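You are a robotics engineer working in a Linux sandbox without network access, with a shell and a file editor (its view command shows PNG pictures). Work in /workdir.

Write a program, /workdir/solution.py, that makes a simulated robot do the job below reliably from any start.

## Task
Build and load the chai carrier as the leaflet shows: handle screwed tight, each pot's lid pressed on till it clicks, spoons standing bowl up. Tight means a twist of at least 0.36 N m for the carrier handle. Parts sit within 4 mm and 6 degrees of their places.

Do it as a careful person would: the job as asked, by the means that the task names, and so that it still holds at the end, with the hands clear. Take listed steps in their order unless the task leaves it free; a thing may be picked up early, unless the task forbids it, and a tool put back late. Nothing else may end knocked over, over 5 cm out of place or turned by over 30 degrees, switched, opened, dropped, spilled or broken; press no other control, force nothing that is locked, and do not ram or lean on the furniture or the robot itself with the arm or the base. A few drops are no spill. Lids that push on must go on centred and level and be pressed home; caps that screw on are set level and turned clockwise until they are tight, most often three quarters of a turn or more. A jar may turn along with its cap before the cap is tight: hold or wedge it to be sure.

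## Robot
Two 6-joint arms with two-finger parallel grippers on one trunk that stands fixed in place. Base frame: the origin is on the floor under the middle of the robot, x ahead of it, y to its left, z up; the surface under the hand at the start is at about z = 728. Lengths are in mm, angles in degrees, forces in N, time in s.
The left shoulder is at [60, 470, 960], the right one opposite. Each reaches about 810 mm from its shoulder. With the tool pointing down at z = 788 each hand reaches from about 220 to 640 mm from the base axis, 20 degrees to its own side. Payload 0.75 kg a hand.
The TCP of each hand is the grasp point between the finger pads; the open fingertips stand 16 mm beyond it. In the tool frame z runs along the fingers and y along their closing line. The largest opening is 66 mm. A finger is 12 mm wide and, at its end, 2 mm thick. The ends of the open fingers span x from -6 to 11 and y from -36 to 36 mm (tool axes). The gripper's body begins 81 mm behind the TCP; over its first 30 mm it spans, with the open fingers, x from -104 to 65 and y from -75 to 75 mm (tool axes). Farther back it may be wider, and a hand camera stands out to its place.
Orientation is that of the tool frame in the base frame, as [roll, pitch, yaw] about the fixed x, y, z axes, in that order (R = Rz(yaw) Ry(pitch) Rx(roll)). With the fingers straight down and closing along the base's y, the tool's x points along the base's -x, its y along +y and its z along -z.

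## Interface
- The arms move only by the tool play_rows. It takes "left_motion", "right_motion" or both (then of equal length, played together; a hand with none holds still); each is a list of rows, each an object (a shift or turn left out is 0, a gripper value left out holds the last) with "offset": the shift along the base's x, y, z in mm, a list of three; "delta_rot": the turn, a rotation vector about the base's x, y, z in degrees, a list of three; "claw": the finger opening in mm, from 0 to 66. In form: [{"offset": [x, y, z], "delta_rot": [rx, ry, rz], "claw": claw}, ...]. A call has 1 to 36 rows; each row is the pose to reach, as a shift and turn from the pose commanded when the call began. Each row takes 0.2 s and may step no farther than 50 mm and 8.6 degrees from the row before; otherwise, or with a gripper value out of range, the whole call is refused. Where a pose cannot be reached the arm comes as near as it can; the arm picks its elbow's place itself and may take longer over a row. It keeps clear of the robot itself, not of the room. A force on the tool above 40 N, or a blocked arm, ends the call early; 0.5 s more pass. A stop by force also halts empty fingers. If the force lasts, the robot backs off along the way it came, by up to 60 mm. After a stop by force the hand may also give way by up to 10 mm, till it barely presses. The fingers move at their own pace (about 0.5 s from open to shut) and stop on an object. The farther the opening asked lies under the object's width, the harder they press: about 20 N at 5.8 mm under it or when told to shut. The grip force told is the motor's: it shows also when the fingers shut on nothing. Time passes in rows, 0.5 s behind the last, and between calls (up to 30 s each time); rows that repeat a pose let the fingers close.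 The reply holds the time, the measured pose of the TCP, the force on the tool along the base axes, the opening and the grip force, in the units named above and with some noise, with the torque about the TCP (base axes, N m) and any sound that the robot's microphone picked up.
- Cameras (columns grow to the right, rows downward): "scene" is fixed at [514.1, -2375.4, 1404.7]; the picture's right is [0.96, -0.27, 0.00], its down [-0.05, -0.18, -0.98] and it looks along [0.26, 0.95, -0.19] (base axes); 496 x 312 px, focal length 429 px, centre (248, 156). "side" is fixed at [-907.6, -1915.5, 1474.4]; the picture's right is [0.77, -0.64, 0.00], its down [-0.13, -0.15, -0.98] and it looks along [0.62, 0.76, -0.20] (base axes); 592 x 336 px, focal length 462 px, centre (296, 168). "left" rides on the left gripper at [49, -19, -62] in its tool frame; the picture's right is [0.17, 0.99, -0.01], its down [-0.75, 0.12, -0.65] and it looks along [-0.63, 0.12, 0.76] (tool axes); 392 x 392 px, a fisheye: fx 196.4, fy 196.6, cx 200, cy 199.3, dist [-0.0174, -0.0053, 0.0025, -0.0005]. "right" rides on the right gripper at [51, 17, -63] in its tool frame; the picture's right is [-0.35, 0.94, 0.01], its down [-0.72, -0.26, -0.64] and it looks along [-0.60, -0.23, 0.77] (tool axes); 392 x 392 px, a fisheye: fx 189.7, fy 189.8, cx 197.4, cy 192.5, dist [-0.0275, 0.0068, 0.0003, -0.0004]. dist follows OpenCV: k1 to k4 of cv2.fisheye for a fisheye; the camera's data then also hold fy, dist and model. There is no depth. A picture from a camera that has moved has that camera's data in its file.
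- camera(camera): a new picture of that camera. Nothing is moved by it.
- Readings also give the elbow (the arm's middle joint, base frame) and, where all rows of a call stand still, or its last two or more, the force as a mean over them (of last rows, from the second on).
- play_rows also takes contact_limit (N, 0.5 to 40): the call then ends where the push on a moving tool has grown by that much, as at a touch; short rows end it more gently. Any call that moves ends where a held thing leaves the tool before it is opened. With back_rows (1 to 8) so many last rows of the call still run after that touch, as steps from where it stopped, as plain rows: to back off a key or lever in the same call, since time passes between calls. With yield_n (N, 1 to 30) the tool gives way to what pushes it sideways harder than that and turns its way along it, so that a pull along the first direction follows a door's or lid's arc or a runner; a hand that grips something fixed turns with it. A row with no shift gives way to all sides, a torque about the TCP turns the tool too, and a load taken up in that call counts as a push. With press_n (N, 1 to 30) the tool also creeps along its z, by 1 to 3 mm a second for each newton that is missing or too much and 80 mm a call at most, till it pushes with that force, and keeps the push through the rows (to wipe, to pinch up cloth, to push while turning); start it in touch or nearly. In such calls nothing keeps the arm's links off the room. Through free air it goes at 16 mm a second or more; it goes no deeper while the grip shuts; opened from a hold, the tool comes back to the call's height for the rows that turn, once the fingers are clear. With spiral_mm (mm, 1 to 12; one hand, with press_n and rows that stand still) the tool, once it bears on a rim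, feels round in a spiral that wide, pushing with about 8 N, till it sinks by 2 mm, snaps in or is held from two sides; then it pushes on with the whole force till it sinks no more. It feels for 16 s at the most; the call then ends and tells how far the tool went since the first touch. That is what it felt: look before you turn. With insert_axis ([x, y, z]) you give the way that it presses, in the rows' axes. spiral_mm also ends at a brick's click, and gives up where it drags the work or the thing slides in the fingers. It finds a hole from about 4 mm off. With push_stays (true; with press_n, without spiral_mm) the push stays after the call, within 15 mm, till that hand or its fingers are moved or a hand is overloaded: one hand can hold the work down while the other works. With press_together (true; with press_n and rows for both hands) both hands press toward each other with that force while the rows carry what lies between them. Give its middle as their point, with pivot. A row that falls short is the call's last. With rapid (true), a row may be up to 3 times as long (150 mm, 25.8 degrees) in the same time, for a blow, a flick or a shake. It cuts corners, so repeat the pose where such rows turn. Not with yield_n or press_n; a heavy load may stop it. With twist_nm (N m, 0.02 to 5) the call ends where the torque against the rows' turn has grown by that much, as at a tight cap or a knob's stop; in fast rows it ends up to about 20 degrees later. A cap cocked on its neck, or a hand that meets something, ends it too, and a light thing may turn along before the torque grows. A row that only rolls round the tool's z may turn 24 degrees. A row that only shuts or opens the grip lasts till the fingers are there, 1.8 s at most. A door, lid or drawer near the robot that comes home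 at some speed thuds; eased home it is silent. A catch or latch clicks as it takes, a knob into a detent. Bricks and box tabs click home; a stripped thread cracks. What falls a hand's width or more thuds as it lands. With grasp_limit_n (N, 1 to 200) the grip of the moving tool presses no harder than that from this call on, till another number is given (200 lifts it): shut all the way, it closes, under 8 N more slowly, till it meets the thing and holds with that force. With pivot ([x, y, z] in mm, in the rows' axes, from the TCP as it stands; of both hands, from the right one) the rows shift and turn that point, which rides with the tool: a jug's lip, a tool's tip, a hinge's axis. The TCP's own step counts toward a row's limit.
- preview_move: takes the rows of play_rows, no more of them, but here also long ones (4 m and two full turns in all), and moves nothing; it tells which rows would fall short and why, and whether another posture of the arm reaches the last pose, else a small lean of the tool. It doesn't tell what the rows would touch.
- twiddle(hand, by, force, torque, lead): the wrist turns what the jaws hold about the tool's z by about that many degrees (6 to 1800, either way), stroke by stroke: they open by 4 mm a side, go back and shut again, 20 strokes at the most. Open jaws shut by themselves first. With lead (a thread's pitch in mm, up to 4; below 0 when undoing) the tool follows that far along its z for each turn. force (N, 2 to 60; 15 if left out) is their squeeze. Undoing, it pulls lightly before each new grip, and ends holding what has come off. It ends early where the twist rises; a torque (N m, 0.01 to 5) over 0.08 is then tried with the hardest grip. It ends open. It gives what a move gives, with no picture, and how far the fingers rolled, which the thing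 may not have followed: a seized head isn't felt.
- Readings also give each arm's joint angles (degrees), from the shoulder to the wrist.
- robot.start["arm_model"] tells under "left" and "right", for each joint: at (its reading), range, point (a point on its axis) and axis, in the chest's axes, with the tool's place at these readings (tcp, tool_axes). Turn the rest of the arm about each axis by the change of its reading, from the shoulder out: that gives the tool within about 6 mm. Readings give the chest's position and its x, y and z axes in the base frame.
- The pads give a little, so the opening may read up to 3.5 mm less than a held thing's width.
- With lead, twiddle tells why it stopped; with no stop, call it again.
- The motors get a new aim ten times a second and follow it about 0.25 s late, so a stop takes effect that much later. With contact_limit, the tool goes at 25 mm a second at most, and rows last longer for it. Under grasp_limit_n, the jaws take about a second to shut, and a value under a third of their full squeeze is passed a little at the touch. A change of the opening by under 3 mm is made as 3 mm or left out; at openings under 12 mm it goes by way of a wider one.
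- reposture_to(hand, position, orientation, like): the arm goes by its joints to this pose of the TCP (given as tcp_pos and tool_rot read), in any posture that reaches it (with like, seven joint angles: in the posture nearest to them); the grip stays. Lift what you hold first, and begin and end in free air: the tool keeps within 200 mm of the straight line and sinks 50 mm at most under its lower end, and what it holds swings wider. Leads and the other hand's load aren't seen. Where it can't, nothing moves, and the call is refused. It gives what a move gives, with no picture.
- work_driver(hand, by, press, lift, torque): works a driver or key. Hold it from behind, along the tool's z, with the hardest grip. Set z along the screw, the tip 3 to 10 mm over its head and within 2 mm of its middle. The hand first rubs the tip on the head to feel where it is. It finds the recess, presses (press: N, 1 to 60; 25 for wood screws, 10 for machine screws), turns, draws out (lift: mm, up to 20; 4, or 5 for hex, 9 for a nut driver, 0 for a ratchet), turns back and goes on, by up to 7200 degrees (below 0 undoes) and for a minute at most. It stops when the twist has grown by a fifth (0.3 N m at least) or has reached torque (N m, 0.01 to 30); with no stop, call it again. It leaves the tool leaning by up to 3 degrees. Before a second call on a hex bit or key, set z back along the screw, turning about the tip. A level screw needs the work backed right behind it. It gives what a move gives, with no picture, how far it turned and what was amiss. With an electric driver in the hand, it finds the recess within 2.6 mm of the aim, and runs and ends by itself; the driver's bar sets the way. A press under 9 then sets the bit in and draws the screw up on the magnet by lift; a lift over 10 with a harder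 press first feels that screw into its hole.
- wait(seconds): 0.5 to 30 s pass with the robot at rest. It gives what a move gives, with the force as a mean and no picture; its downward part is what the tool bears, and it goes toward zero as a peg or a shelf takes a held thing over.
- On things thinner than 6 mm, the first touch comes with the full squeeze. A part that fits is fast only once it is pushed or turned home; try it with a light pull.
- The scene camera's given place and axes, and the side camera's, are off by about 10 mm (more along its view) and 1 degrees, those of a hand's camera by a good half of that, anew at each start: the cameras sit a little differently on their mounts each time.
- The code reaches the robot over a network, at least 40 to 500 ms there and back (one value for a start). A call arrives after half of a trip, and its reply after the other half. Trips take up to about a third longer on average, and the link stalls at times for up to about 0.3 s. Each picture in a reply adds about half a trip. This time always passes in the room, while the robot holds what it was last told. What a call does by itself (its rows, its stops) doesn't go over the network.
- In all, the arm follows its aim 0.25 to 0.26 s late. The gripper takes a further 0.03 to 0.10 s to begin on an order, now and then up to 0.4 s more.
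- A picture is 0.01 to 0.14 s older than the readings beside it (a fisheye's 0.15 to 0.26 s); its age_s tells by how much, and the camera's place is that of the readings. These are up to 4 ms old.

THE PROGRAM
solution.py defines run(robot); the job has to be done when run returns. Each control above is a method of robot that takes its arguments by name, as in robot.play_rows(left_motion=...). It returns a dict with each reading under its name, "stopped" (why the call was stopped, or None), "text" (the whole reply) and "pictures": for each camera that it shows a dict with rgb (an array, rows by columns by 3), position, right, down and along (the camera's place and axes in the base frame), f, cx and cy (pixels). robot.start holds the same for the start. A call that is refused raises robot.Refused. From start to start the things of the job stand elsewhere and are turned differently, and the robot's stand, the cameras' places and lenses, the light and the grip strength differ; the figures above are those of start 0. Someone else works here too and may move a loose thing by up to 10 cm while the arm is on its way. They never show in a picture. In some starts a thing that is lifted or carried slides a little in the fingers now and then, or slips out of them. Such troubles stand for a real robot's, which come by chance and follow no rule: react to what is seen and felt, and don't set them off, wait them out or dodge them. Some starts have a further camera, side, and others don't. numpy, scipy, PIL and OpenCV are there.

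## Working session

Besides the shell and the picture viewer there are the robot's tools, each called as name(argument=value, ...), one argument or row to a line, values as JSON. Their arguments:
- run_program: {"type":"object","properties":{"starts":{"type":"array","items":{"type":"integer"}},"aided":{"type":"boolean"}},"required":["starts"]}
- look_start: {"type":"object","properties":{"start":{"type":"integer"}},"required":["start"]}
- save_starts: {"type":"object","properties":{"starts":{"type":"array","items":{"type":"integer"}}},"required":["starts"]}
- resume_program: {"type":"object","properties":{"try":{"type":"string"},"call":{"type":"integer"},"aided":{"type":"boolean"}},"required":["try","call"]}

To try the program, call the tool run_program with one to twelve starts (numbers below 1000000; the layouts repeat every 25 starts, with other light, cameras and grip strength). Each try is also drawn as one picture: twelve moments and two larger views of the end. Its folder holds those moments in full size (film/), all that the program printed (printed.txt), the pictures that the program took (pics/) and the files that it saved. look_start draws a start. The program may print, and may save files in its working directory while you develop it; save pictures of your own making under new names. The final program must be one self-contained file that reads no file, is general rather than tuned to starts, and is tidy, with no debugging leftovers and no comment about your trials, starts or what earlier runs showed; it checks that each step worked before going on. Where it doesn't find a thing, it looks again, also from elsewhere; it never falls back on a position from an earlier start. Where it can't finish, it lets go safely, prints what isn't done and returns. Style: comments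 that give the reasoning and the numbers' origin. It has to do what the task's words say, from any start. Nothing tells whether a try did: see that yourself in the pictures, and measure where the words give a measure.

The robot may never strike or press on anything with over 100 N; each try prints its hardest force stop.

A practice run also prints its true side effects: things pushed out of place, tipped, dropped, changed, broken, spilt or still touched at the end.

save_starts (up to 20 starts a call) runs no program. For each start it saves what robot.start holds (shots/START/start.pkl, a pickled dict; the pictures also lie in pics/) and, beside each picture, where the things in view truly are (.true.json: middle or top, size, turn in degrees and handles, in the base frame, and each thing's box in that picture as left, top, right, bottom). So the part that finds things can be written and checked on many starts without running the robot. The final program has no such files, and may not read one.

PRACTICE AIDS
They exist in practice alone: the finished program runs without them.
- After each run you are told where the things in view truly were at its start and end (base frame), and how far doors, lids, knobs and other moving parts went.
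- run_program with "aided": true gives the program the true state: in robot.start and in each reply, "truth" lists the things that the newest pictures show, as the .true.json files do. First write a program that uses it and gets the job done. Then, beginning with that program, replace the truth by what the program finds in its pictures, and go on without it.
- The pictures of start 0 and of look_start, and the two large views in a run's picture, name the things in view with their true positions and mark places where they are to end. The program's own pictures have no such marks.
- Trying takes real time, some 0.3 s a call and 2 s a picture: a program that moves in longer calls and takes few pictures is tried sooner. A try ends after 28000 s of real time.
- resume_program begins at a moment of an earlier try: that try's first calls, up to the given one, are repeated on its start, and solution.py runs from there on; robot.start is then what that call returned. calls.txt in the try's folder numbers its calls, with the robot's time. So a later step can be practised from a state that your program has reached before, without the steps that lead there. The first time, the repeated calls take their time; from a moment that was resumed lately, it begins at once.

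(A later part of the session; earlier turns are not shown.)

```bash
cd /workdir && cat src/10_geometry.py src/20_arm.py
```

```text
import copy
import functools

import cv2
import numpy as np
from scipy import ndimage
from scipy.linalg import block_diag
from scipy.optimize import least_squares
from scipy.spatial import ConvexHull
from scipy.spatial.distance import cdist
from scipy.spatial.transform import Rotation

# --------------------------------------------------------------------------------------
# Geometry. Poses are 4x4 matrices, lengths mm, angles degrees; all helpers broadcast.
# --------------------------------------------------------------------------------------
X, Y, Z = np.eye(3)


def norm(v):
    return np.linalg.norm(v, axis=-1)


def unit(v):
    return v / (norm(v)[..., None] + 1e-12)


def wrap(angle, period=360.0):
    return (angle + period / 2) % period - period / 2


def bearing(v):
    """Direction of a vector seen from above."""
    return np.degrees(np.arctan2(v[..., 1], v[..., 0]))


def heading(angle):
    """Level unit vector with that bearing."""
    a = np.radians(angle)
    return np.stack([np.cos(a), np.sin(a), 0 * a], -1)


def shift(v):
    v = np.asarray(v, float)
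    pose = np.tile(np.eye(4), v.shape[:-1] + (1, 1))
    pose[..., :3, 3] = v
    return pose


def turn(axis, angle):
    """Turn about the x, y or z axis (0, 1, 2)."""
    a = np.radians(angle)
    i, j = (axis + 1) % 3, (axis + 2) % 3
    pose = np.tile(np.eye(4), np.shape(a) + (1, 1))
    pose[..., i, i] = pose[..., j, j] = np.cos(a)
    pose[..., j, i] = np.sin(a)
    pose[..., i, j] = -np.sin(a)
    return pose


def twist(v):
    """Pose from six numbers: a shift and a rotation vector."""
    pose = shift(v[:3])
    pose[:3, :3] = cv2.Rodrigues(np.radians(np.asarray(v[3:], float)))[0]
    return pose


def untwist(pose):
    return np.r_[pose[:3, 3], Rotation.from_matrix(pose[:3, :3]).as_rotvec(degrees=True)]


def inv(pose):
    return np.linalg.inv(pose)


def origin(pose):
    return pose[..., :3, 3]


def axis_of(pose, index=2):
    return pose[..., :3, index]


def lean(pose):
    """Angle between a pose's z axis and the vertical."""
    return np.degrees(np.arccos(np.clip(pose[..., 2, 2], -1, 1)))


def apply(pose, points):
    """Points (n, 3) under one pose or under a stack of poses."""
    moved = np.asarray(points, float) @ np.swapaxes(pose[..., :3, :3], -1, -2)
    return moved + (origin(pose) if pose.ndim == 2 else origin(pose)[..., None, :])


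def frame(point, z_axis, x_hint):
    """Pose at a point with the given z axis and its x axis as near the hint as can be."""
    z = unit(np.asarray(z_axis, float))
    y = unit(np.cross(z, x_hint))
    pose = shift(point)
    pose[:3, :3] = np.c_[np.cross(y, z), y, z]
    return pose


def between(a, b, part):
    return a @ twist(untwist(inv(a) @ b) * part)


def aimed(point, azimuth, tilt, roll=0.0):
    """Tool pose whose fingers point `tilt` off straight down, toward `azimuth`.
    Without roll the closing line is level and the hand's camera is underneath."""
    return shift(point) @ turn(2, azimuth) @ turn(1, 180.0 - np.asarray(tilt)) @ turn(2, roll)


def slopes_of(function, values, step=0.01):
    """A function's value and its derivatives, the latter along a new last axis."""
    nudged = [function(values + step * row) for row in np.eye(len(values))]
    here = function(values)
    return here, np.stack([(n - here) / step for n in nudged], -1)


def combos(*ranges):
    """Every combination of the ranges' values, as one flat array per range."""
    return [g.ravel().astype(float) for g in np.meshgrid(*ranges, indexing="ij")]


# --------------------------------------------------------------------------------------
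# The arms.
# --------------------------------------------------------------------------------------
# Link sizes, read off robot.start["arm_model"]: the upper arm is cranked by 60 in 300.
UPPER_ARM = np.array([60.0, 0.0, 300.0])
FOREARM, HAND = 300.0, 199.7
# The wrist reaches 606 from the shoulder; stopping short keeps the elbow clearly bent.
WRIST_REACH = 598.0
# The model's joint ranges, less a margin where the job can spare it. The wrist always stays
# bent one way, since it has to whirl round to pass through straight.
JOINT_LOW = np.array([-150.0, -60.0, 25.0, -168.0, 9.0, -168.0])
JOINT_HIGH = np.array([150.0, 70.0, 165.0, 168.0, 122.0, 168.0])
JOINT_STIFFNESS = np.array([95, 145, 230, 70, 110, 27])  # N m per radian, from pushes on the table
WIDE_OPEN = 66.0


class Trouble(Exception):
    """A step did not work out; the message says what was seen or felt."""


def forward(shoulder, q):
    """Tool pose for joint angles (..., 6)."""
    q = np.moveaxis(np.asarray(q), -1, 0)
    return (shoulder @ turn(2, q[0]) @ turn(1, q[1]) @ shift(UPPER_ARM) @ turn(1, q[2])
            @ shift(FOREARM * Z) @ turn(2, q[3]) @ turn(1, q[4]) @ turn(2, q[5])
            @ shift(HAND * Z))


def backward(shoulder, pose):
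    """Joint angles for tool poses, elbow up, and the wrist's distance from the shoulder."""
    pose = inv(shoulder) @ pose
    wrist = origin(pose) - HAND * axis_of(pose)
    far, upper = norm(wrist), norm(UPPER_ARM)
    crank = np.arctan2(UPPER_ARM[0], UPPER_ARM[2])
    bend = np.arccos(np.clip((far**2 - upper**2 - FOREARM**2) / (2 * upper * FOREARM), -1, 1))
    rise = np.arctan2(FOREARM * np.sin(bend), upper + FOREARM * np.cos(bend))
    q0 = bearing(wrist)
    q1 = np.degrees(np.arctan2(norm(wrist[..., :2]), wrist[..., 2]) - rise - crank)
    q2 = np.degrees(bend + crank)
    m = turn(1, -q1 - q2) @ turn(2, -q0) @ pose
    q5 = np.degrees(np.arctan2(m[..., 2, 1], -m[..., 2, 0]))
    return np.stack([q0, q1, q2, bearing(axis_of(m)), lean(m), q5], -1), far


def trails(q):
    """Reading minus command of each joint after it has moved down its scale (first row) or
    up it (second row). Measured in free air; the shoulder's share grows as it leans out."""
    out = np.sin(np.radians(q[1]))
    sag = np.array([0, 0.92 + out, 0.42, 0, 0, 0])
    friction = np.array([0.15, 0.92 + 0.52 * out, 0.38, 0.2, 0.26, 0.15])
    return np.array([sag + friction, sag - friction])


class Arm:
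    """One arm: turns true poses into rows, and readings into true poses."""

    def __init__(self, robot, side):
        self.robot, self.side = robot, side
        self.sign = 1 if side == "left" else -1
        start = robot.start
        self.nominal = shift(np.add(start["arm_model"][side]["point"][1], start["chest position"]))
        # What calibration corrects: the shoulder's place, the joints' zeros, the camera.
        self.shoulder, self.zeros = self.nominal, np.zeros(6)
        self.heard = ""  # the sounds during this arm's moves
        self.read(start)
        self.told_mount = inv(self.reading) @ told_pose(start["pictures"][side])
        self.mount, self.mount_firmness = self.told_mount, None
        self.extra_trail = np.zeros((2, 6))
        self.guess_command()
        self.lens_radius = self.grey = None
        self.held = self.in_hand = self.held_width = None  # the thing in the fingers, and its pose there

    def read(self, reply):
        self.reply = reply
        self.heard += reply.get("heard") or ""
        self.reading = shift(reply[self.side + "_tcp_pos"])
        self.reading[:3, :3] = Rotation.from_euler(
            "xyz", reply[self.side + "_tool_rot"], degrees=True).as_matrix()
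        self.width = reply[self.side + "_gripper_width"]
        # The told joint angles come in tenths of a degree, a millimetre at the hand.
        self.q = backward(self.nominal, self.reading)[0]

    def true_pose(self, q):
        return forward(self.shoulder, q + self.zeros)

    @property
    def pose(self):
        return self.true_pose(self.q)

    def solve(self, pose):
        """Motor angles for true poses, and whether each is within reach."""
        q, far = backward(self.shoulder, pose)
        q = q - self.zeros
        return q, (far < WRIST_REACH) & np.all((q > JOINT_LOW) & (q < JOINT_HIGH), -1)

    def outward(self, point):
        return bearing(point - origin(self.shoulder))

    def play(self, commands, claw=None, **options):
        """Send commanded poses as rows. Tells why the robot stopped early, if it did."""
        poses = [self.command]
        for pose in commands:  # split what exceeds a row's 50 mm or 8.6 degrees
            last, step = poses[-1], untwist(inv(poses[-1]) @ pose)
            parts = int(max(norm(step[:3]) / 48, norm(step[3:]) / 8.2)) + 1
            poses += [between(last, pose, (i + 1) / parts) for i in range(parts)]
        for first in range(1, len(poses), 20):  # 20 rows turn less than half a turn
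            chunk, rows = poses[first:first + 20], []
            for pose in chunk:
                rows.append({"offset": (origin(pose) - origin(self.command)).tolist(),
                             "delta_rot": untwist(pose @ inv(self.command))[3:].tolist()})
                if claw is not None:
                    rows[-1]["claw"] = float(np.clip(claw, 0, WIDE_OPEN))
            self.read(self.robot.play_rows(**{self.side + "_motion": rows}, **options))
            self.command = chunk[-1]
            short = [text for key, text in self.reply.items() if "out of reach" in key]
            if self.reply["stopped"] or short:
                self.guess_command()
            if self.held and self.width < 0.55 * self.held_width:
                raise Trouble(f"the {self.let_go().name} has slipped out of the fingers")
            if self.reply["stopped"] or short:
                return self.reply["stopped"] or short[0]
        return None

    def let_go(self):
        """Count the held thing as standing on its own from now on."""
        thing, self.held = self.held, None
        thing.pose = self.pose @ self.in_hand
        return thing

    def guess_command(self):
        """Rows count from the commanded pose, which is not told. At the start and after a
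        stop it lies about where the arm stands, less its sag."""
        self.command = forward(self.nominal, self.q - trails(self.q).mean(0))
        self.command_known = False
        self.sense = np.zeros(6)  # the way each joint moved last
        self.effort = 0.0

    def fix_command(self):
        """In free air: make the commanded pose known again by naming it outright."""
        if self.command_known:
            return
        angles = Rotation.from_matrix(self.command[:3, :3]).as_euler("xyz", degrees=True)
        try:
            self.read(self.robot.reposture_to(
                hand=self.side, position=origin(self.command).tolist(), orientation=angles.tolist(),
                like=list(self.reply[self.side + "_joint angles"])))
        except self.robot.Refused:
            return
        self.command_known = not self.reply["stopped"]

    def aim(self):
        return backward(self.nominal, self.command)[0]

    def follow(self, path, effort=0.0, **options):
        """Go along motor angles, each joint aimed ahead by what it is going to trail, and
        by `effort` more. A joint that need not move keeps its aim."""
        at, aim, aims = self.q.copy(), self.aim() - self.effort, []
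        for q in path:
            moves = np.abs(q - at) > 0.04
            self.sense[moves] = np.sign(q - at)[moves]
            at[moves] = q[moves]
            aim = np.where(moves, at - np.choose(self.sense > 0, trails(q) + self.extra_trail), aim)
            aims.append(aim + effort)
        self.effort = effort
        # One more row at the end: the arm follows a quarter of a second late.
        return self.play(forward(self.nominal, aims + aims[-1:]), **options)

    def learn_trail(self, start):
        """After a slow move through free air: friction and load differ from the usual."""
        if self.command_known:
            seen = np.clip(self.q - self.aim() - trails(self.q), -0.8, 0.8)
            went = np.array([self.q - start < -0.15, self.q - start > 0.15]) & (self.sense == [[-1], [1]])
            self.extra_trail += 0.4 * (seen - self.extra_trail) * went

    def straight(self, goal, start=None, step=25.0):
        """Motor angles along a straight line to a pose, or None where that leaves the reach."""
        path = [self.q if start is None else start]
        begin = self.true_pose(path[0])
        way = untwist(inv(begin) @ goal)
        count = int(max(norm(way[:3]) / step, norm(way[3:]) / min(step / 2, 6))) + 1
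        for i in range(count):
            q, ok = self.solve(begin @ twist(way * (i + 1) / count))
            if not ok or np.abs(q - path[-1]).max() > 30:
                return None
            path.append(q)
        return path[1:]

    def move(self, goal, step=25.0, **options):
        """Straight to a pose, `step` mm to a row."""
        path = self.straight(goal, step=step)
        if path is None:
            raise Trouble(f"the {self.side} arm cannot reach {origin(goal).round()}")
        return self.follow(path, **options)

    def settle(self, goal, within=0.7, tries=5):
        """In free air: repeat a move till the readings say that the hand is there. The
        motors' aims come in steps, so each try lands anew within about 0.6 mm."""
        for _ in range(tries):
            miss, start = origin(self.pose) - origin(goal), self.q
            if norm(miss[:2]) < within and abs(miss[2]) < within + 1:
                break
            self.move(goal, step=12.0)
            self.learn_trail(start)

    def grip(self, opening, **options):
        self.play([self.command] * 2, claw=opening, **options)
        return self.width

    def look(self):
        return View(self, self.robot.camera(camera=self.side)["pictures"][self.side])
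```

```bash
cd /workdir && cat src/30_view.py src/35_shapes.py
```

```text
# --------------------------------------------------------------------------------------
# Pictures, and fitting outlines to them.
# --------------------------------------------------------------------------------------
# Fits of the ring plate put the optical axis this far from the told picture centre.
CENTRE_SHIFT = np.array([0.5, 1.0])
# One finger with the jaws shut, in tool axes, as two convex pieces (triangulated from the
# hand cameras): the wedge that ends in the 12 mm tip, and the knuckle behind it.
FINGER = [np.array([[8.1, 0, 16], [-3.7, 0, 16], [8.1, 2.6, 16], [-3.7, 2.6, 16],
                    [19, 3.5, -38], [-5, 3.5, -38], [19, 26, -38], [-5, 26, -38]]),
          np.array([[x, y, z] for y in (3.5, 28) for x, z in
                    ((-5, -38), (19, -38), (24, -44), (24, -52), (17, -75), (-18, -75), (-6, -54))])]
STEP, RIDGE = 0, 1  # an outline shows as a change of colour, or as a thin bright line


def told_pose(picture):
    pose = shift(picture["position"])
    pose[:3, :3] = Rotation.from_matrix(
        np.c_[picture["right"], picture["down"], picture["along"]]).as_matrix()
    return pose


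def sample(image, pixels):
    """Image values at pixel positions (..., 2); zero outside the image."""
    flat = np.float32(pixels).reshape(-1, 2)
    padded = np.pad(flat, ((0, -len(flat) % 1024 or 1024), (0, 0))).reshape(-1, 1024, 2)
    values = cv2.remap(image, padded, None, cv2.INTER_LINEAR)
    return values.reshape(-1, *image.shape[2:])[:len(flat)].reshape(pixels.shape[:-1] + image.shape[2:])


def blur(image, sigma):
    return cv2.GaussianBlur(np.float32(image), (0, 0), sigma)


def finger_pieces(opening):
    return [(piece + opening / 2 * Y) * [1, side, 1] for side in (1, -1) for piece in FINGER]


class View:
    """A picture of a hand camera with the place that it was taken from."""

    def __init__(self, arm, picture):
        self.arm, self.rgb, self.opening = arm, np.asarray(picture["rgb"]), arm.width
        self.focal = np.array([picture["f"], picture["fy"]])
        self.centre = np.array([picture["cx"], picture["cy"]]) + CENTRE_SHIFT
        self.bend = np.r_[np.asarray(picture["dist"])[::-1], 1.0]
        self.q = backward(arm.nominal, told_pose(picture) @ inv(arm.told_mount))[0]
        self.place()

    def place(self):
        """Work out the camera's pose, and which pixels show the room and not the hand."""
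        self.tool = self.arm.true_pose(self.q)
        self.pose = self.tool @ self.arm.mount
        grid = np.stack(np.meshgrid(*map(np.arange, self.rgb.shape[1::-1])), -1)
        radius = norm(grid - self.centre)
        if self.arm.lens_radius is None:  # beyond the lens's circle the picture is black
            lit = blur(self.rgb.max(2), 1.5) > 30
            self.arm.lens_radius = np.percentile(radius[lit], 99.8) - 5
        ahead = self.rays(grid) @ axis_of(self.tool) > -0.08  # the gripper's body is behind
        self.clear = np.uint8((radius < self.arm.lens_radius) & ahead)
        for piece in finger_pieces(self.opening):
            self.clear &= 1 - self.cover(apply(self.tool, piece))

    @property
    def eye(self):
        return origin(self.pose)

    def tone(self):
        """The picture on a scale on which contrast depends little on the light."""
        return np.log(blur(self.rgb, 0.6) + 60)

    def project(self, points):
        p = (points - self.eye) @ self.pose[:3, :3]
        off = norm(p[..., :2]) + 1e-9
        angle = np.arctan2(off, p[..., 2])
        bent = angle * np.polyval(self.bend, np.minimum(angle**2, 2.4))
        return p[..., :2] * (bent / off)[..., None] * self.focal + self.centre

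    def rays(self, pixels):
        flat = (pixels - self.centre) / self.focal
        angle = bent = norm(flat) + 1e-9
        for _ in range(4):
            angle = bent / np.polyval(self.bend, np.minimum(angle**2, 2.4))
        local = np.concatenate([flat * (np.sin(angle) / bent)[..., None], np.cos(angle)[..., None]], -1)
        return local @ self.pose[:3, :3].T

    def cover(self, corners, margin=2):
        """Mask of the pixels that a convex body with these corners hides."""
        a, b = np.triu_indices(len(corners), 1)  # straight edges bulge in a fisheye
        pixels = self.project(np.vstack([corners, (corners[a] + corners[b]) / 2]))
        mask = np.zeros(self.rgb.shape[:2], np.uint8)
        hull = cv2.convexHull(np.int32(pixels.round()))
        cv2.fillConvexPoly(mask, hull, 1)
        return cv2.polylines(mask, [hull], True, 1, 2 * margin) if margin else mask

    def sees(self, points):
        return sample(self.clear, self.project(points)) > 0

    def across(self, points, tangents):
        """Pixels of outline points, and the unit vectors across the outline there."""
        pixels = self.project(points)
        along = unit(self.project(points + 0.1 * tangents) - pixels)
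        return pixels, along[..., ::-1] * [-1, 1]

    def find_edges(self, outline, reach):
        """For each outline point the likeliest edge within `reach` steps across it: its
        place, the direction across (per step), a weight from 0 to 1, and whether the point
        is in view. A step is a pixel, but 0.75 mm at least: no model here is finer."""
        pixels, normal = self.across(outline[:, :3], outline[:, 3:6])
        zoom = np.maximum(1, 0.75 * self.focal[0] / norm(outline[:, :3] - self.eye))[:, None]
        normal = normal * zoom
        steps = np.arange(-reach - 2.5, reach + 2.6, 0.5)
        spots = pixels[:, None] + normal[:, None] * steps[:, None]
        tone, along = self.tone, normal[:, None, ::-1] * [1, -1]
        profile = sum(sample(tone, spots + k * along) for k in (-1, 0, 1)) / 3
        change = norm(profile[:, 5:-3] - profile[:, 3:-5])
        grey = profile.mean(2)
        ridge = grey[:, 4:-4] - np.maximum(grey[:, :-8], grey[:, 8:]) * 0.6 \
            - np.minimum(grey[:, :-8], grey[:, 8:]) * 0.4
        strength = np.where(outline[:, 6:7] == RIDGE, ridge, change)
        steps = steps[4:-4]
        before, here, after = strength[:, :-2], strength[:, 1:-1], strength[:, 2:]
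        free = sample(self.clear, spots)[:, 5:-5] > 0
        peak = (here >= before) & (here >= after) & free
        merit = peak * np.sqrt(np.maximum(here, 0)) * np.exp(-0.5 * (steps[1:-1] / reach)**2)
        best = np.arange(len(pixels)), merit.argmax(1)
        curve = before[best] - 2 * here[best] + after[best] - 1e-9
        offset = steps[best[1] + 1] + 0.25 * np.clip((before[best] - after[best]) / curve, -1, 1)
        # Grain alone gives about 0.02; a proper edge gives 0.1 or more.
        weight = peak[best] * np.clip((here[best] - 0.02) / 0.06, 0, 1)
        visible = free[:, free.shape[1] // 2]
        return pixels + normal * offset[:, None], normal / zoom**2, weight * visible, visible

    def from_above(self, grid, height):
        """The tone and the clear mask as they would lie on a level plane."""
        pixels = self.project(grid + height * Z)
        return sample(self.tone, pixels), sample(self.clear, pixels)


def ring(centre, radius, count, kind=STEP):
    """Outline of a level circle. An outline has a row (point, tangent, kind) per point."""
    out = heading(np.arange(count) * 360 / count)
    return np.c_[centre + radius * out, np.cross(Z, out), np.full(count, kind)]


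def edge(a, b, count, kind=STEP):
    a, b = np.asarray(a, float), np.asarray(b, float)
    part = (np.arange(count)[:, None] + 0.5) / count
    return np.c_[a + (b - a) * part, np.tile(unit(b - a), (count, 1)), np.full(count, kind)]


def rectangle(half_x, half_y, height, spacing=8):
    corners = [np.array([i * half_x, j * half_y, height]) for i, j in ((1, 1), (-1, 1), (-1, -1), (1, -1))]
    return np.vstack([edge(a, b, int(norm(b - a) / spacing) + 1)
                      for a, b in zip(corners, corners[1:] + corners[:1])])


def placed(pose, outline):
    return np.c_[apply(pose, outline[:, :3]), outline[:, 3:6] @ pose[:3, :3].T, outline[:, 6:]]


class Fit:
    """The pose at which a thing's outline lies on the edges in some views.

    outline(eye) gives the outline in the thing's own axes as seen from there. `slack` is
    how far the pose may plausibly be off the guess, along and about the axes of `about`.
    `share` tells how much of the visible outline found an edge within a pixel."""

    def __init__(self, outline, guess, views, slack, reaches=(6, 4, 3, 2, 2), screens=(), about=None):
        offset = np.eye(4) if about is None else inv(about) @ guess
        root = np.array([untwist(n) for n in offset @ NUDGES[1:] @ inv(offset)]) / 0.01 / np.maximum(slack, 0.01)
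        prior = root @ root.T
        self.pose = guess
        for reach in reaches:
            slopes, misses, weights, seen = [], [], [], []
            for view in views:
                local = outline(apply(inv(self.pose), view.eye))
                points = placed(self.pose, local)
                found, normal, weight, visible = view.find_edges(points, reach)
                for screen in screens:
                    visible = visible & ~screen.hides(points[:, :3], view.eye)
                nudged = self.pose @ NUDGES
                miss = ((view.project(apply(nudged, local[:, :3])) - found) * normal).sum(-1)
                slopes.append((miss[1:] - miss[0]).T / 0.01)
                misses.append(miss[0])
                weights.append(weight * visible)
                seen.append(visible)
            slope, miss, weight, seen = map(np.concatenate, (slopes, misses, weights, seen))
            drift, step = untwist(inv(guess) @ self.pose), np.zeros(6)
            for scale in np.array([1, 0.6, 0.4, 0.3, 0.3]) * reach:
                # Neighbouring points err together, so each counts as good to 1 px only.
                trust = weight / (1 + ((miss + slope @ step) / scale)**2)**2
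                self.firmness = slope.T @ (slope * trust[:, None])
                step = -np.linalg.solve(self.firmness + prior, slope.T @ (trust * miss) + prior @ drift)
            self.pose = self.pose @ twist(step)
        self.count, self.in_view = int(seen.sum()), seen.mean()
        self.share = float(weight @ (np.abs(miss + slope @ step) < 1)) / max(self.count, 1)
        self.doubt = np.sqrt(np.diag(np.linalg.inv(self.firmness + prior)))


NUDGES = np.array([twist(v) for v in np.vstack([np.zeros(6), 0.01 * np.eye(6)])])


def level_grid(x_range, y_range, cell):
    xs, ys = np.meshgrid(np.arange(*x_range, cell), np.arange(*y_range, cell), indexing="ij")
    return np.dstack([xs, ys, 0 * xs]).astype(float)


def edge_field(tone, clear, sigma=1.0, floor=0.03):
    """Edge direction at each pixel as (cos, sin) of twice its angle, scaled by a strength
    that saturates at 1, so that dark-on-light and light-on-dark count alike."""
    tone = blur(tone, sigma)
    d0, d1 = np.gradient(tone, axis=(0, 1))
    a, b, c = (d0 * d0).sum(2), (d1 * d1).sum(2), (d0 * d1).sum(2)
    clear = cv2.erode(np.uint8(clear), np.ones((3, 3)))
    return np.float32(np.dstack([a - b, 2 * c]) * (clear / (a + b + floor**2))[..., None])


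def circle_score(field, radius):
    """How much of a circle of that radius (cells) about each cell lies on edges along it."""
    span = np.arange(-int(radius) - 3, int(radius) + 4)
    i, j = np.meshgrid(span, span, indexing="ij")
    band = np.exp(-0.5 * (np.hypot(i, j) - radius)**2)
    angle = 2 * np.arctan2(j, i)
    return sum(cv2.filter2D(field[..., k], -1, np.float32(band * wave(angle) / band.sum()),
                            borderType=cv2.BORDER_CONSTANT) for k, wave in enumerate((np.cos, np.sin)))


# --------------------------------------------------------------------------------------
# The parts. All sizes were measured in close pictures of the hand cameras.
# --------------------------------------------------------------------------------------
def box(xs, ys, zs):
    return np.c_[tuple(combos(xs, ys, zs))]


def spheres(points, radius):
    return np.c_[points, np.broadcast_to(radius, len(points))]


def rod(a, b, radius, spacing):
    return spheres(np.linspace(a, b, int(norm(np.subtract(b, a)) / spacing) + 2), radius)


@functools.lru_cache(maxsize=200)
def hull_faces(corners):
    return np.unique(ConvexHull(np.reshape(corners, (-1, 3))).equations.round(4), axis=0)


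def faces_of(piece):
    return hull_faces(tuple(piece.ravel().tolist()))


def lathe(*sections):
    """Cones on the z axis from (bottom, top, radius) or (bottom, top, radius, top radius)."""
    return [(s[0] * Z, s[1] * Z, s[2], s[-1]) for s in sections]


class Shape:
    """A solid of cones, boxes and ovals in its own axes, with z = 0 at its foot. It gives
    its outline for the cameras, convex pieces for when it is carried, and spheres for when
    it is in the way."""

    def __init__(self, cones=(), boxes=(), ovals=(), lines=(), spacing=4.0, see_through=False):
        self.cones, self.ovals, self.spacing, self.see_through = cones, ovals, spacing, see_through
        self.pieces, lines, balls = [], list(lines), []
        ends = [(*point, radius) for a, b, ra, rb in cones for point, radius in ((a, ra), (b, rb))]
        for a, b, ra, rb in cones:
            rims = [(frame(point, b - a, Y), radius) for point, radius in ((a, ra), (b, rb))]
            self.pieces.append(np.vstack([placed(at, ring(0, r, 14))[:, :3] for at, r in rims]))
            for at, r in rims:
                balls += [spheres(placed(at, ring(0, k * r, int(k * r * 0.7) + 3))[:, :3], 0.3) for k in (1, 0.6)]
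                if not see_through and ends.count((*origin(at), r)) == 1:  # not a smooth joint
                    lines.append(placed(at, ring(0, r, int(5 * r / spacing) + 6)))
            part = np.linspace(0, 1, int(norm(b - a) / 8) + 3)[1:-1]
            balls.append(spheres(a + np.outer(part, b - a), np.minimum(
                ra + part * (rb - ra), np.minimum(part, 1 - part) * norm(b - a))))
        for xs, ys, zs in boxes:
            corners = box(xs, ys, zs)
            self.pieces.append(corners)
            lines += [edge(a, b, int(norm(b - a) / spacing / 2) + 1)
                      for i, a in enumerate(corners) for b in corners[:i] if np.sum(a != b) == 1]
            balls.append(spheres(box(*[np.linspace(hi, lo, int((hi - lo) / spacing / 2.7) + 1)
                                       for lo, hi in (xs, ys, zs)]), 0.3))
        for centre, radii in ovals:
            self.pieces.append(centre + radii * unit(box(*[(-1, 0, 1)] * 3)))
            balls.append(spheres(self.pieces[-1], 0.5))
        self.lines, self.spheres = np.vstack(lines), np.vstack(balls)
        self.faces = [faces_of(piece) for piece in self.pieces]
        self.corners = np.vstack(self.pieces)
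        self.middle = (self.corners.min(0) + self.corners.max(0)) / 2
        self.size = norm(self.corners - self.middle).max()

    def outline(self, eye):
        """The edges and contours that can be seen from a point."""
        lines = [self.lines]
        for a, b, ra, rb in self.cones:
            at = frame(a, b - a, eye - a)
            away, _, height = apply(inv(at), eye)
            facing = (ra + (rb - ra) * height / norm(b - a)) / away
            if abs(facing) < 0.95:
                for out in heading(np.degrees(np.arccos(facing)) * np.array([1, -1])) @ at[:3, :3].T:
                    lines.append(edge(a + ra * out, b + rb * out, int(norm(b - a) / self.spacing) + 2))
        for centre, radii in self.ovals:
            circle = placed(frame(0 * Z, (eye - centre) / radii, X + Y + Z), ring(0, 1, 30))
            lines.append(np.c_[centre + circle[:, :3] * radii, unit(circle[:, 3:6] * radii), circle[:, 6]])
        lines = np.vstack(lines)
        return lines[~self.hides(lines[:, :3] + 0.3 * unit(eye - lines[:, :3]), eye, -0.1)]

    def hides(self, points, eye, margin):
        """Which of the points lie behind this solid, grown by a margin."""
        hidden = np.zeros(len(points), bool)
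        for faces in [] if self.see_through else self.faces:
            near = points @ faces[:, :3].T + faces[:, 3] - margin
            fall = near - (faces[:, :3] @ eye + faces[:, 3] - margin) + 1e-9
            enters = np.where(fall > 0, near / fall, 0).max(1).clip(0)
            hidden |= enters < np.where(fall < 0, near / fall, 1).min(1).clip(max=1)
        return hidden


# The ring plate and the base have x along their length; the plate has z = 0 on its top.
BIG_HOLES = box((-128, -50, 50, 128), (40, -40), [0])
PIN_HOLES = box((-89, 89), [0], [0])
SPOON_HOLES = box([0], (58, -58), [0])
HOLE_RADIUS = 25.7
PLATE_OUTLINE = np.vstack([ring(c, HOLE_RADIUS, 28) for c in BIG_HOLES]
                          + [ring(c, 3.9, 8) for c in (*PIN_HOLES, 0 * Z)]
                          + [ring(c, 3.4, 8) for c in SPOON_HOLES] + [rectangle(162.2, 74.2, 0)])
# Heights above the table: the plate's top on its wooden rest, and the parts of the carrier.
PLATE_REST, TRAY_FLOOR, PLATE_SEAT, PIN_TOP, STUD_TOP = 19.0, 4.0, 41.0, 48.0, 56.0
LEANING = turn(0, -20)  # a leaflet
BAR_HEIGHT = 132.5  # the axis of the handle's wooden bar above its socket's mouth


class Perforated(Shape):
    """The ring plate: thin, and things show through its holes."""

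    def outline(self, eye):
        return PLATE_OUTLINE

    def hides(self, points, eye, margin):
        crossing = points + (eye - points) * (points[:, 2:] / (points[:, 2:] - eye[2] + 1e-9))
        return ((points[:, 2] * eye[2] < -np.abs(eye[2])) & np.all(np.abs(crossing) < [163, 75, 1], 1)
                & (cdist(crossing, BIG_HOLES).min(1) > HOLE_RADIUS - margin))


SHAPES = {
    "plate": Perforated(boxes=[((-162, 162), (-74, 74), (-3, 0))]),
    "base": Shape(lathe((TRAY_FLOOR, STUD_TOP - 0.5, 3.8))
                  + [(at + a, at + b, ra, rb) for at in PIN_HOLES
                     for a, b, ra, rb in lathe((TRAY_FLOOR, 38, 7), (38, PIN_TOP, 3))]
                  + [(at + TRAY_FLOOR * Z, at + 19 * Z, 8.5, 8.5) for at in SPOON_HOLES],
                  boxes=[((-165, 165), (-77, 77), (0, 10))]),
    "sleeve": Shape(lathe((0, 34, 11)), lines=[ring(34 * Z, 4.6, 10)], spacing=3),
    "handle": Shape(lathe((0, 20, 12.3), (20, 26, 12.2, 4.5), (26, BAR_HEIGHT - 8, 4.5))
                    + [(x0 * X + BAR_HEIGHT * Z, x1 * X + BAR_HEIGHT * Z, r0, r1)
                       for x0, x1, r0, r1 in ((-40, -14, 7, 9.3), (-14, 14, 9.3, 9.3), (14, 40, 9.3, 7))]),
    "glass": Shape(lathe((0, 85, 21, 28.5)), spacing=9, see_through=True,
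                   lines=[ring(85 * Z, 27.7, 44, RIDGE), ring(7 * Z, 20, 16, RIDGE), ring(1 * Z, 20, 20, RIDGE)]),
    "pot": Shape(lathe((0, 70, 24.7))),
    "lid": Shape(lathe((0, 11, 28), (11, 22, 6), (22, 27, 8))),
    "spoon": Shape(lathe((0, 86, 2.5)), ovals=[(102 * Z, np.array([12, 3, 18]))], spacing=3),
    # Not parts of the carrier: the plate's rest, and the block that the spoons stand in.
    "rest": Shape(boxes=[((-95, -83), (-69, 69), (0, 16)), ((83, 95), (-69, 69), (0, 16)),
                         ((-84, 84), (-6, 6), (0, 6))]),
    "block": Shape(boxes=[((-40, 40), (-22, 22), (6, 36)), ((-100, 40), (-30, 30), (0, 6))], spacing=3),
    # Only in the way: the tiffin's bowls, and the leaflets, which lean back over their feet.
    "bowl": Shape(lathe((0, 52, 50)), spacing=6),
    "leaflet": Shape(boxes=[((-206, 206), (0, 3), (0, 300))], spacing=9,
                     lines=[placed(inv(LEANING), edge([x, 0, 1], [x, 150, 1], 16)) for x in (-207, 207)]),
}
BLOCK_HOLES = box((-22, 22), [0], [6])


class Thing:
    """A part with its pose on the table; while an arm holds it, that arm knows the pose."""

    def __init__(self, name, pose):
        self.name, self.kind = name, name.split()[-1]
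        self.shape, self.pose = SHAPES[self.kind], pose
        self.seat = None  # once it is fitted: its pose in the axes of the base

    @property
    def middle(self):
        return apply(self.pose, self.shape.middle)

    def spheres(self):
        return spheres(apply(self.pose, self.shape.spheres[:, :3]), self.shape.spheres[:, 3])

    def takes_up(self, point, margin):
        """Whether it stands on that spot of the table."""
        local = apply(inv(self.pose), np.r_[point[:2], self.middle[2]])
        if self.kind == "base":
            local[2] = TRAY_FLOOR
        return any(np.all(faces[:, :3] @ local + faces[:, 3] < margin) for faces in self.shape.faces)

    def hides(self, points, eye):
        """Which points it hides from the eye."""
        rays = unit(points - eye)
        if norm(np.cross(rays, self.middle - eye)).min() > self.shape.size:
            return np.zeros(len(points), bool)
        return self.shape.hides(apply(inv(self.pose), points), apply(inv(self.pose), eye), 1.0)
```

```bash
cd /workdir && cat src/40_calib.py src/45_find.py
```

```text
# --------------------------------------------------------------------------------------
# Calibration. The readings are degrees off the truth, so each arm first measures itself:
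# its fingers show where the camera sits, the ring plate where the hand really goes.
# --------------------------------------------------------------------------------------
TABLE_ABOUT = 728.0  # the task's figure; only where the search for the plate begins
# The three edges by which a fully open finger stands out against the room.
FINGER_EDGES = [((16.0, 53.0, -24.0), (8.5, 36.5, 14.0), 16),
                ((6.9, 33.0, 16.0), (-2.5, 33.0, 16.0), 8),
                ((-3.76, 33.17, 14.0), (-5.02, 37.07, -46.0), 24)]


def fit_mount(views):
    """Place the camera on the hand by the open fingers, which alone stay sharp in the
    mean of several pictures."""
    view, arm = copy.copy(views[0]), views[0].arm
    view.rgb, view.pose = np.mean([v.rgb for v in views], 0), arm.told_mount
    view.tone = np.mean([v.tone for v in views], 0)
    arm.grey = view.tone[view.clear > 0].mean(0)
    view.clear = np.ones_like(view.clear)
    mirror = np.array([1, -1, 1])
    outline = np.vstack([edge(a, b, n) for a, b, n in FINGER_EDGES]
                        + [edge(b * mirror, a * mirror, n) for a, b, n in FINGER_EDGES])
    offsets = np.c_[tuple(combos(*[np.arange(-18, 18.1, 1.5)] * 3))]
    pixels, normal = view.across(outline[:, :3] + offsets[:, None], outline[:, 3:6])
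    bright = np.log(blur(view.rgb.max(2), 1) + 10)
    contrast = np.tanh(2 * (sample(bright, pixels + 2.5 * normal) - sample(bright, pixels - 2.5 * normal)))
    guess = shift(offsets[contrast.mean(1).argmax()])
    fit = Fit(lambda eye: outline, guess, [view], [9, 9, 9, 0.6, 0.6, 0.6], (3, 2, 2))
    arm.mount, arm.mount_firmness = inv(fit.pose) @ arm.told_mount, fit.firmness / 4


def search_plate(view, height):
    """Find the plate in one view by its eight big holes, each allowed some 7 mm of play
    because an uncalibrated view is skewed. Gives a Fit, or None."""
    cell = 2.5
    grid = level_grid((130, 760), (-430, 430), cell)
    holes = circle_score(edge_field(*view.from_above(grid, height)), HOLE_RADIUS / cell)
    near = ndimage.maximum_filter(holes, 7)
    best = (0.0, None)
    for yaw in np.arange(-150, -30, 2.0):
        cells = apply(turn(2, yaw), BIG_HOLES)[:, :2] / cell
        score = sum(ndimage.shift(near + 0.2 * holes, -c.round(), order=0) for c in cells)
        if score.max() > best[0]:
            best = (score.max(), shift(grid.reshape(-1, 3)[score.argmax()] + height * Z) @ turn(2, yaw))
    if best[1] is None:
        return None
    guess, spots, marks = best[1], [], []
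    for hole in BIG_HOLES:
        score = holes * (norm(grid[..., :2] - apply(guess, hole)[:2]) < 14)
        if score.max() > 0.25:
            marks.append(hole)
            spots.append(view.project(grid.reshape(-1, 3)[score.argmax()] + height * Z))
    if len(marks) < 4:
        return None
    rough = least_squares(lambda v: np.r_[(view.project(apply(guess @ twist(v), marks)) - spots).ravel(),
                                          v / [30, 30, 15, 4, 4, 10]], np.zeros(6), loss="soft_l1").x
    fit = Fit(lambda eye: PLATE_OUTLINE, guess @ twist(rough), [view], [30, 30, 30, 8, 8, 8], (5, 4, 3, 2, 2))
    return fit if fit.share > 0.55 and fit.count > 130 else None


def adjust(arms, sightings, plate):
    """Choose each arm's joint zeros, shoulder and camera mount, and the level plate's pose,
    so that all sightings (view, plate's pose in the camera, root of its firmness) agree."""
    mounts = [arm.mount for arm in arms]

    def misses(values):
        for arm, mount, own in zip(arms, mounts, values[4:].reshape(2, 3, 6)):
            arm.zeros, arm.shoulder, arm.mount = own[0], arm.nominal @ twist(own[1]), twist(own[2]) @ mount
        pose = shift(values[:3]) @ turn(2, values[3])
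        return np.array([root @ untwist(inv(view.arm.true_pose(view.q) @ view.arm.mount @ seen) @ pose)
                         for view, seen, root in sightings])

    # The task puts the errors at some millimetres and 2 to 6 degrees, mostly in the wrist.
    slack = np.array([1.5, 1, 1, 4, 3, 5, 8, 8, 4, 0.1, 0.1, 0.01])
    prior = block_diag(np.zeros((4, 4)), *[part for arm in arms
                                           for part in (np.diag(slack**-2), arm.mount_firmness)])
    values = np.r_[origin(plate), bearing(axis_of(plate, 0)), np.zeros(36)]
    for scale in (200, 50, 15, 6, 5, 5):
        miss, slope = slopes_of(misses, values)
        trust = 1 / (1 + (norm(miss) / scale)**2)
        values = values - np.linalg.solve(np.einsum("n,nij,nik->jk", trust, slope, slope) + prior,
                                          np.einsum("n,nij,ni->j", trust, slope, miss) + prior @ values)
    return shift(values[:3]) @ turn(2, values[3]), norm(misses(values))


def sighting(view, fit):
    # However sharp the fit, the arm repeats itself only to about 0.3 mm and 0.08 degrees.
    spread = np.linalg.inv(fit.firmness) * 0.25 + np.diag(np.square([0.3] * 3 + [0.08] * 3))
    return view, inv(view.pose) @ fit.pose, np.linalg.cholesky(np.linalg.inv(spread)).T


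# Postures that work every joint over the range that the job needs: how far the hand stands
# back from the plate and to its side, its height, and its azimuth, tilt and roll.
CALIBRATION_POSTURES = [(20, 60, 230, 0, 5, -100), (90, -40, 215, 30, 40, -60), (70, 0, 235, 0, 42, 0),
                        (60, -110, 215, 50, 35, 10), (-20, 0, 205, 0, 22, 0), (60, 110, 215, -50, 35, -10),
                        (90, 40, 215, -30, 40, 60), (20, -60, 230, 0, 5, 100), (130, 0, 330, 0, 15, 40)]


def calibrate(room):
    """Calibrate both arms. Gives the plate's pose and the pictures taken on the way."""
    sightings, views = [], []
    for arm in room.arms:
        arm.fix_command()
    for arm in room.arms:
        room.travel(room.other(arm), room.home(room.other(arm)))
        plate = None
        for x, y in ((330, 120), (350, 40), (280, 220)):
            room.travel(arm, arm.solve(aimed([x, y * arm.sign, TABLE_ABOUT + 290], -50 * arm.sign, 15,
                                             -30 * arm.sign))[0])
            own = [arm.look()]
            plate = search_plate(own[0], TABLE_ABOUT + PLATE_REST)
            if plate:
                break
        if not plate:
            raise Trouble("the ring plate is nowhere to be seen")
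        centre = origin(plate.pose) * [1, 1, 0] + TABLE_ABOUT * Z
        out = arm.outward(centre)
        for back, side, height, azimuth, tilt, roll in CALIBRATION_POSTURES:
            spots = apply(turn(2, out), [[-back - more, side, height] for more in range(0, 200, 15)])
            q, ok = arm.solve(aimed(centre + spots, out + azimuth, tilt, roll))
            if ok.any() and room.route(arm, q[ok][0]) is not None:
                room.travel(arm, q[ok][0])
                own.append(arm.look())
        fit_mount(own)
        for view in own:
            view.place()
            fit = search_plate(view, origin(plate.pose)[2])
            if fit:
                sightings.append(sighting(view, fit))
        views += own
    plate, misfit = adjust(room.arms, sightings, plate.pose)
    note("calibration misfit", misfit)  #DEV
    for view in views:
        view.place()
    room.centre = origin(plate) - PLATE_REST * Z
    room.table = room.centre[2]
    room.floor = room.table + 150
    return plate, views


# --------------------------------------------------------------------------------------
# Finding things. Seen from anywhere, a level rim falls on the same spot of a plane at its
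# own height; so the edges of all views are laid on that plane and searched for the rim.
# --------------------------------------------------------------------------------------
CELL = 2.0
# The ways a thing can rest: its pose on the table, the height of the rim or contour that is
# searched for, and the turn after which it looks the same. The first is the usual way.
ON_SIDE = turn(0, 90)
RESTS = {
    "plate": [(shift(PLATE_REST * Z), PLATE_REST, 180)],
    "base": [(np.eye(4), 10, 180)],
    "sleeve": [(np.eye(4), 34, 0), (shift(11 * Z) @ ON_SIDE, 11, 180)],
    "handle": [(shift(12.5 * Z) @ turn(0, 91.4), 11, 360), (shift(3 * Z), BAR_HEIGHT + 3, 180)],
    "glass": [(np.eye(4), 85, 0), (shift(21 * Z) @ turn(0, 85), 25, 360)],
    "pot": [(np.eye(4), 70, 0), (shift(25 * Z) @ ON_SIDE, 25, 360)],
    "lid": [(np.eye(4), 11, 0)],
    "spoon": [(shift(3 * Z) @ ON_SIDE, 3, 360)],
    "rest": [(np.eye(4), 16, 180)],
    "block": [(np.eye(4), 36, 360)],
    "bowl": [(np.eye(4), 51, 0)],
    "leaflet": [(LEANING, 2, 360)],
}
# How far a resting thing may be off: along x, y and z of the room, then about them.
STANDING, LYING = (8, 8, 0.7, 0.1, 0.1, 8), (8, 8, 3, 3, 3, 8)


def laid_flat(views, grid, height):
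    """The views' edge field and their darkness against the surroundings, on a level plane.
    Near and steep views count most."""
    total, weights = 0.0, 0.03
    for view in views:
        tone, clear = view.from_above(grid, height)
        way = view.eye - grid - height * Z
        weight = np.float32(clear * way[..., 2] / 200 * (200 / norm(way))**4)[..., None]
        stretch = np.maximum(1, norm(way)**1.5 / np.abs(way[..., 2])**0.5 / view.focal[0] / CELL)
        light = tone.max(2) * clear
        dark = blur(light, 9) / (blur(clear, 9) + 1e-3) - blur(light, 2) / (blur(clear, 2) + 1e-3)
        total, weights = total + np.dstack([edge_field(tone, clear, 0.7, 0.03 / stretch), dark]) * weight, weights + weight
    return total / weights


def match(field, outline):
    """How much of a level outline lies on edges along it, with its origin at each cell."""
    half = int(np.abs(outline[:, :2]).max() / CELL) + 4
    angle = 2 * np.radians(bearing(outline[:, 3:6]) + 90)
    span = np.arange(-half, half + 1)[:, None]
    rows, columns = (np.exp(-(span - outline[:, k] / CELL)**2) for k in (0, 1))
    return sum(cv2.filter2D(field[..., k], -1, np.float32(rows * wave(angle) @ columns.T), borderType=cv2.BORDER_CONSTANT)
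               for k, wave in enumerate((np.cos, np.sin))) / (np.pi * len(outline))


def peaks(score, count):
    """The cells of the highest local maxima."""
    found = map(tuple, np.argwhere((score == ndimage.maximum_filter(score, 15)) & (score > 0.05)))
    return sorted(found, key=lambda at: -score[at])[:count]


def guesses(kind, rest, views, grid, table, count, yaws=None):
    """The likeliest poses of a thing that rests in a given way, each with its score."""
    pose, height, period = rest
    shape, field = SHAPES[kind], laid_flat(views, grid, table + height)
    pose = shift(-apply(pose, shape.middle) * [1, 1, 0]) @ pose
    outline = placed(pose, shape.outline(apply(inv(pose), [1, 1, 1e4])))
    outline = outline[np.abs(outline[:, 2] - height) < 8]
    if yaws is None:
        yaws = np.arange(0, period + 0.1, 220 / norm(outline[:, :2]).max())  # steps of 4 mm
    best, turned = np.full(grid.shape[:2], -1.0), np.zeros(grid.shape[:2])
    for yaw in yaws:
        score = match(field, placed(turn(2, yaw), outline))
        turned, best = np.where(score > best, yaw, turned), np.maximum(score, best)
    if kind == "sleeve":  # small and black: its darkness tells more than its rim
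        best = best / 2 + ndimage.maximum_filter(laid_flat(views, grid, table + height / 2)[..., 2], 3)
    return [(best[at], shift(grid[at] + table * Z) @ turn(2, turned[at]) @ pose) for at in peaks(best, count)]


def best_views(thing, views, count=4):
    """The nearest views that have most of a thing in them."""
    points = thing.spheres()[:, :3]
    worth = [view.sees(points).mean()**2 / norm(view.eye - thing.middle) for view in views]
    return [views[i] for i in np.argsort(worth)[::-1][:count] if worth[i] > 0]


def colour_fits(thing, views):
    """Whether the thing has the colour of its name. Against the camera's mean tone, green
    parts have 0.2 more green than red and blue; the sleeve is 0.25 or more darker."""
    inner = [piece.mean(0) + 0.7 * (piece - piece.mean(0)) for piece in thing.shape.pieces]
    points = apply(thing.pose, np.vstack(inner))
    tones = [sample(v.tone, v.project(points))[v.sees(points)] - v.arm.grey for v in views]
    tone = np.median(np.vstack(tones + [np.zeros(3)]), 0)
    thing.tone = tone  #DEV
    green = tone @ [-0.5, 1, -0.5] > 0.12
    return {"green": green, "white": not green and tone.mean() > -0.2,
            "sleeve": tone.mean() < -0.15 and not green}.get(thing.name.split()[0], True)


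# The share of its outline that a thing shows at the least; wrong spots mostly show half that.
LEAST_SHARE = {"glass": 0.4, "pot": 0.36, "sleeve": 0.5, "handle": 0.45, "rest": 0.4}


def refit(thing, views, screens=(), slack=None, about=None, reaches=(6, 4, 3, 2)):
    """Move a copy of a thing onto the edges nearby. Its merit is over 1 if it is there."""
    found = copy.copy(thing)
    found.merit = found.in_view = 0
    views = best_views(thing, views)
    if views:
        usual = STANDING if lean(thing.pose) < 1 and thing.kind not in ("handle", "spoon") else LYING
        fit = Fit(thing.shape.outline, thing.pose, views, slack or usual, reaches,
                  [screen for screen in screens if screen is not thing],
                  shift(thing.middle if about is None else about))
        found.pose, found.in_view = fit.pose, fit.in_view
        if colour_fits(found, views):  # a glimpse of a small part proves little
            found.merit = fit.share * min(1, fit.in_view / 0.4) / LEAST_SHARE.get(thing.kind, 0.5)
    return found


def refit_widely(thing, views, screens):
    """The same from several starts, since a thin outline may catch on the wrong edge."""
    starts = list(shift(4 * heading(np.arange(0, 360, 72))) @ thing.pose)
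    return max((refit(Thing(thing.name, pose), views, screens) for pose in [thing.pose] + starts),
               key=lambda found: found.merit)


def search(name, views, grid, table, others, ways=1, count=1, yaws=None):
    """Up to `count` things of a name, in the first so many ways of resting, that are seen
    on the grid where none of the others stands."""
    def ranked(pairs):
        return sorted(pairs, key=lambda pair: -(pair[0] + 0.5) * pair[1].merit)

    kind, tried, found = name.split()[-1], [], []
    for rest in RESTS[kind][:ways]:
        for score, pose in guesses(kind, rest, views, grid, table, count + 6 + grid.size // 40000, yaws):
            thing = Thing(name, pose)
            if not any(other.takes_up(thing.middle, 4) for other in others):
                tried.append((score, refit(thing, views, others)))
    tried = ranked([(score, refit_widely(thing, views, others)) for score, thing in ranked(tried)[:count + 4]])
    record('search', name, [((s + .5) * t.merit, t) for s, t in tried])  #DEV
    for _, thing in tried:
        if thing.merit > 1 and not any(other.takes_up(thing.middle, 15) for other in found):
            found.append(thing)
    return found[:count]


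def stems(views, grid, table):
    """How clearly a thin upright rod stands out over each cell, above the spoons' block."""
    total, weights = 0.0, 0.3
    for view in views:
        aside = 5 * unit(np.cross(view.eye - grid, Z))
        for height in table + np.array([44, 56, 68, 80]):
            (left, a), (middle, b), (right, c) = (view.from_above(grid + k * aside, height) for k in (-1, 0, 1))
            weight = a * b * c * norm((view.eye - grid)[..., :2]) * 200 / norm(view.eye - grid - height * Z)**2
            contrast = np.minimum(norm(middle - left), norm(middle - right))
            total, weights = total + weight * np.tanh(contrast / 0.2), weights + weight
    return total / weights


def spoon_at(foot, views, screens):
    """The spoon that stands on a spot, turned any way and leaning a little."""
    tries = [refit(Thing("spoon", shift(foot) @ turn(2, yaw)), views, screens,
                   (1.5, 1.5, 0.7, 2.5, 2.5, 20), foot + 15 * Z, (4, 3, 2, 2)) for yaw in range(0, 180, 30)]
    return max(tries, key=lambda spoon: spoon.merit)


def standing_spoons(block, views, table, others, count):
    """Up to `count` spoons: in the block's holes, or else upright somewhere near it."""
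    grid = level_grid((-130, 130), (-130, 130), CELL) + origin(block.pose) * [1, 1, 0]
    score = stems(views, grid, table)
    feet = [*apply(block.pose, BLOCK_HOLES)] + [grid[at] + (table + 6) * Z for at in peaks(score, 3)]
    found = []
    for i, foot in enumerate(feet):
        if not any(norm(foot - other) < 15 for other in feet[:i]) \
                and not any(other.takes_up(foot, 12) for other in others if other is not block):
            spoon = spoon_at(foot, views, others)
            rank = spoon.merit * score[norm((grid - foot)[..., :2]) < 5].max() + 0.1 * (i < 2)
            note('spoon', apply(inv(block.pose), foot), spoon.merit, rank)  #DEV
            found.append((rank, spoon))
    return [spoon for _, spoon in sorted(found, key=lambda pair: -pair[0]) if spoon.merit > 1][:count]
```

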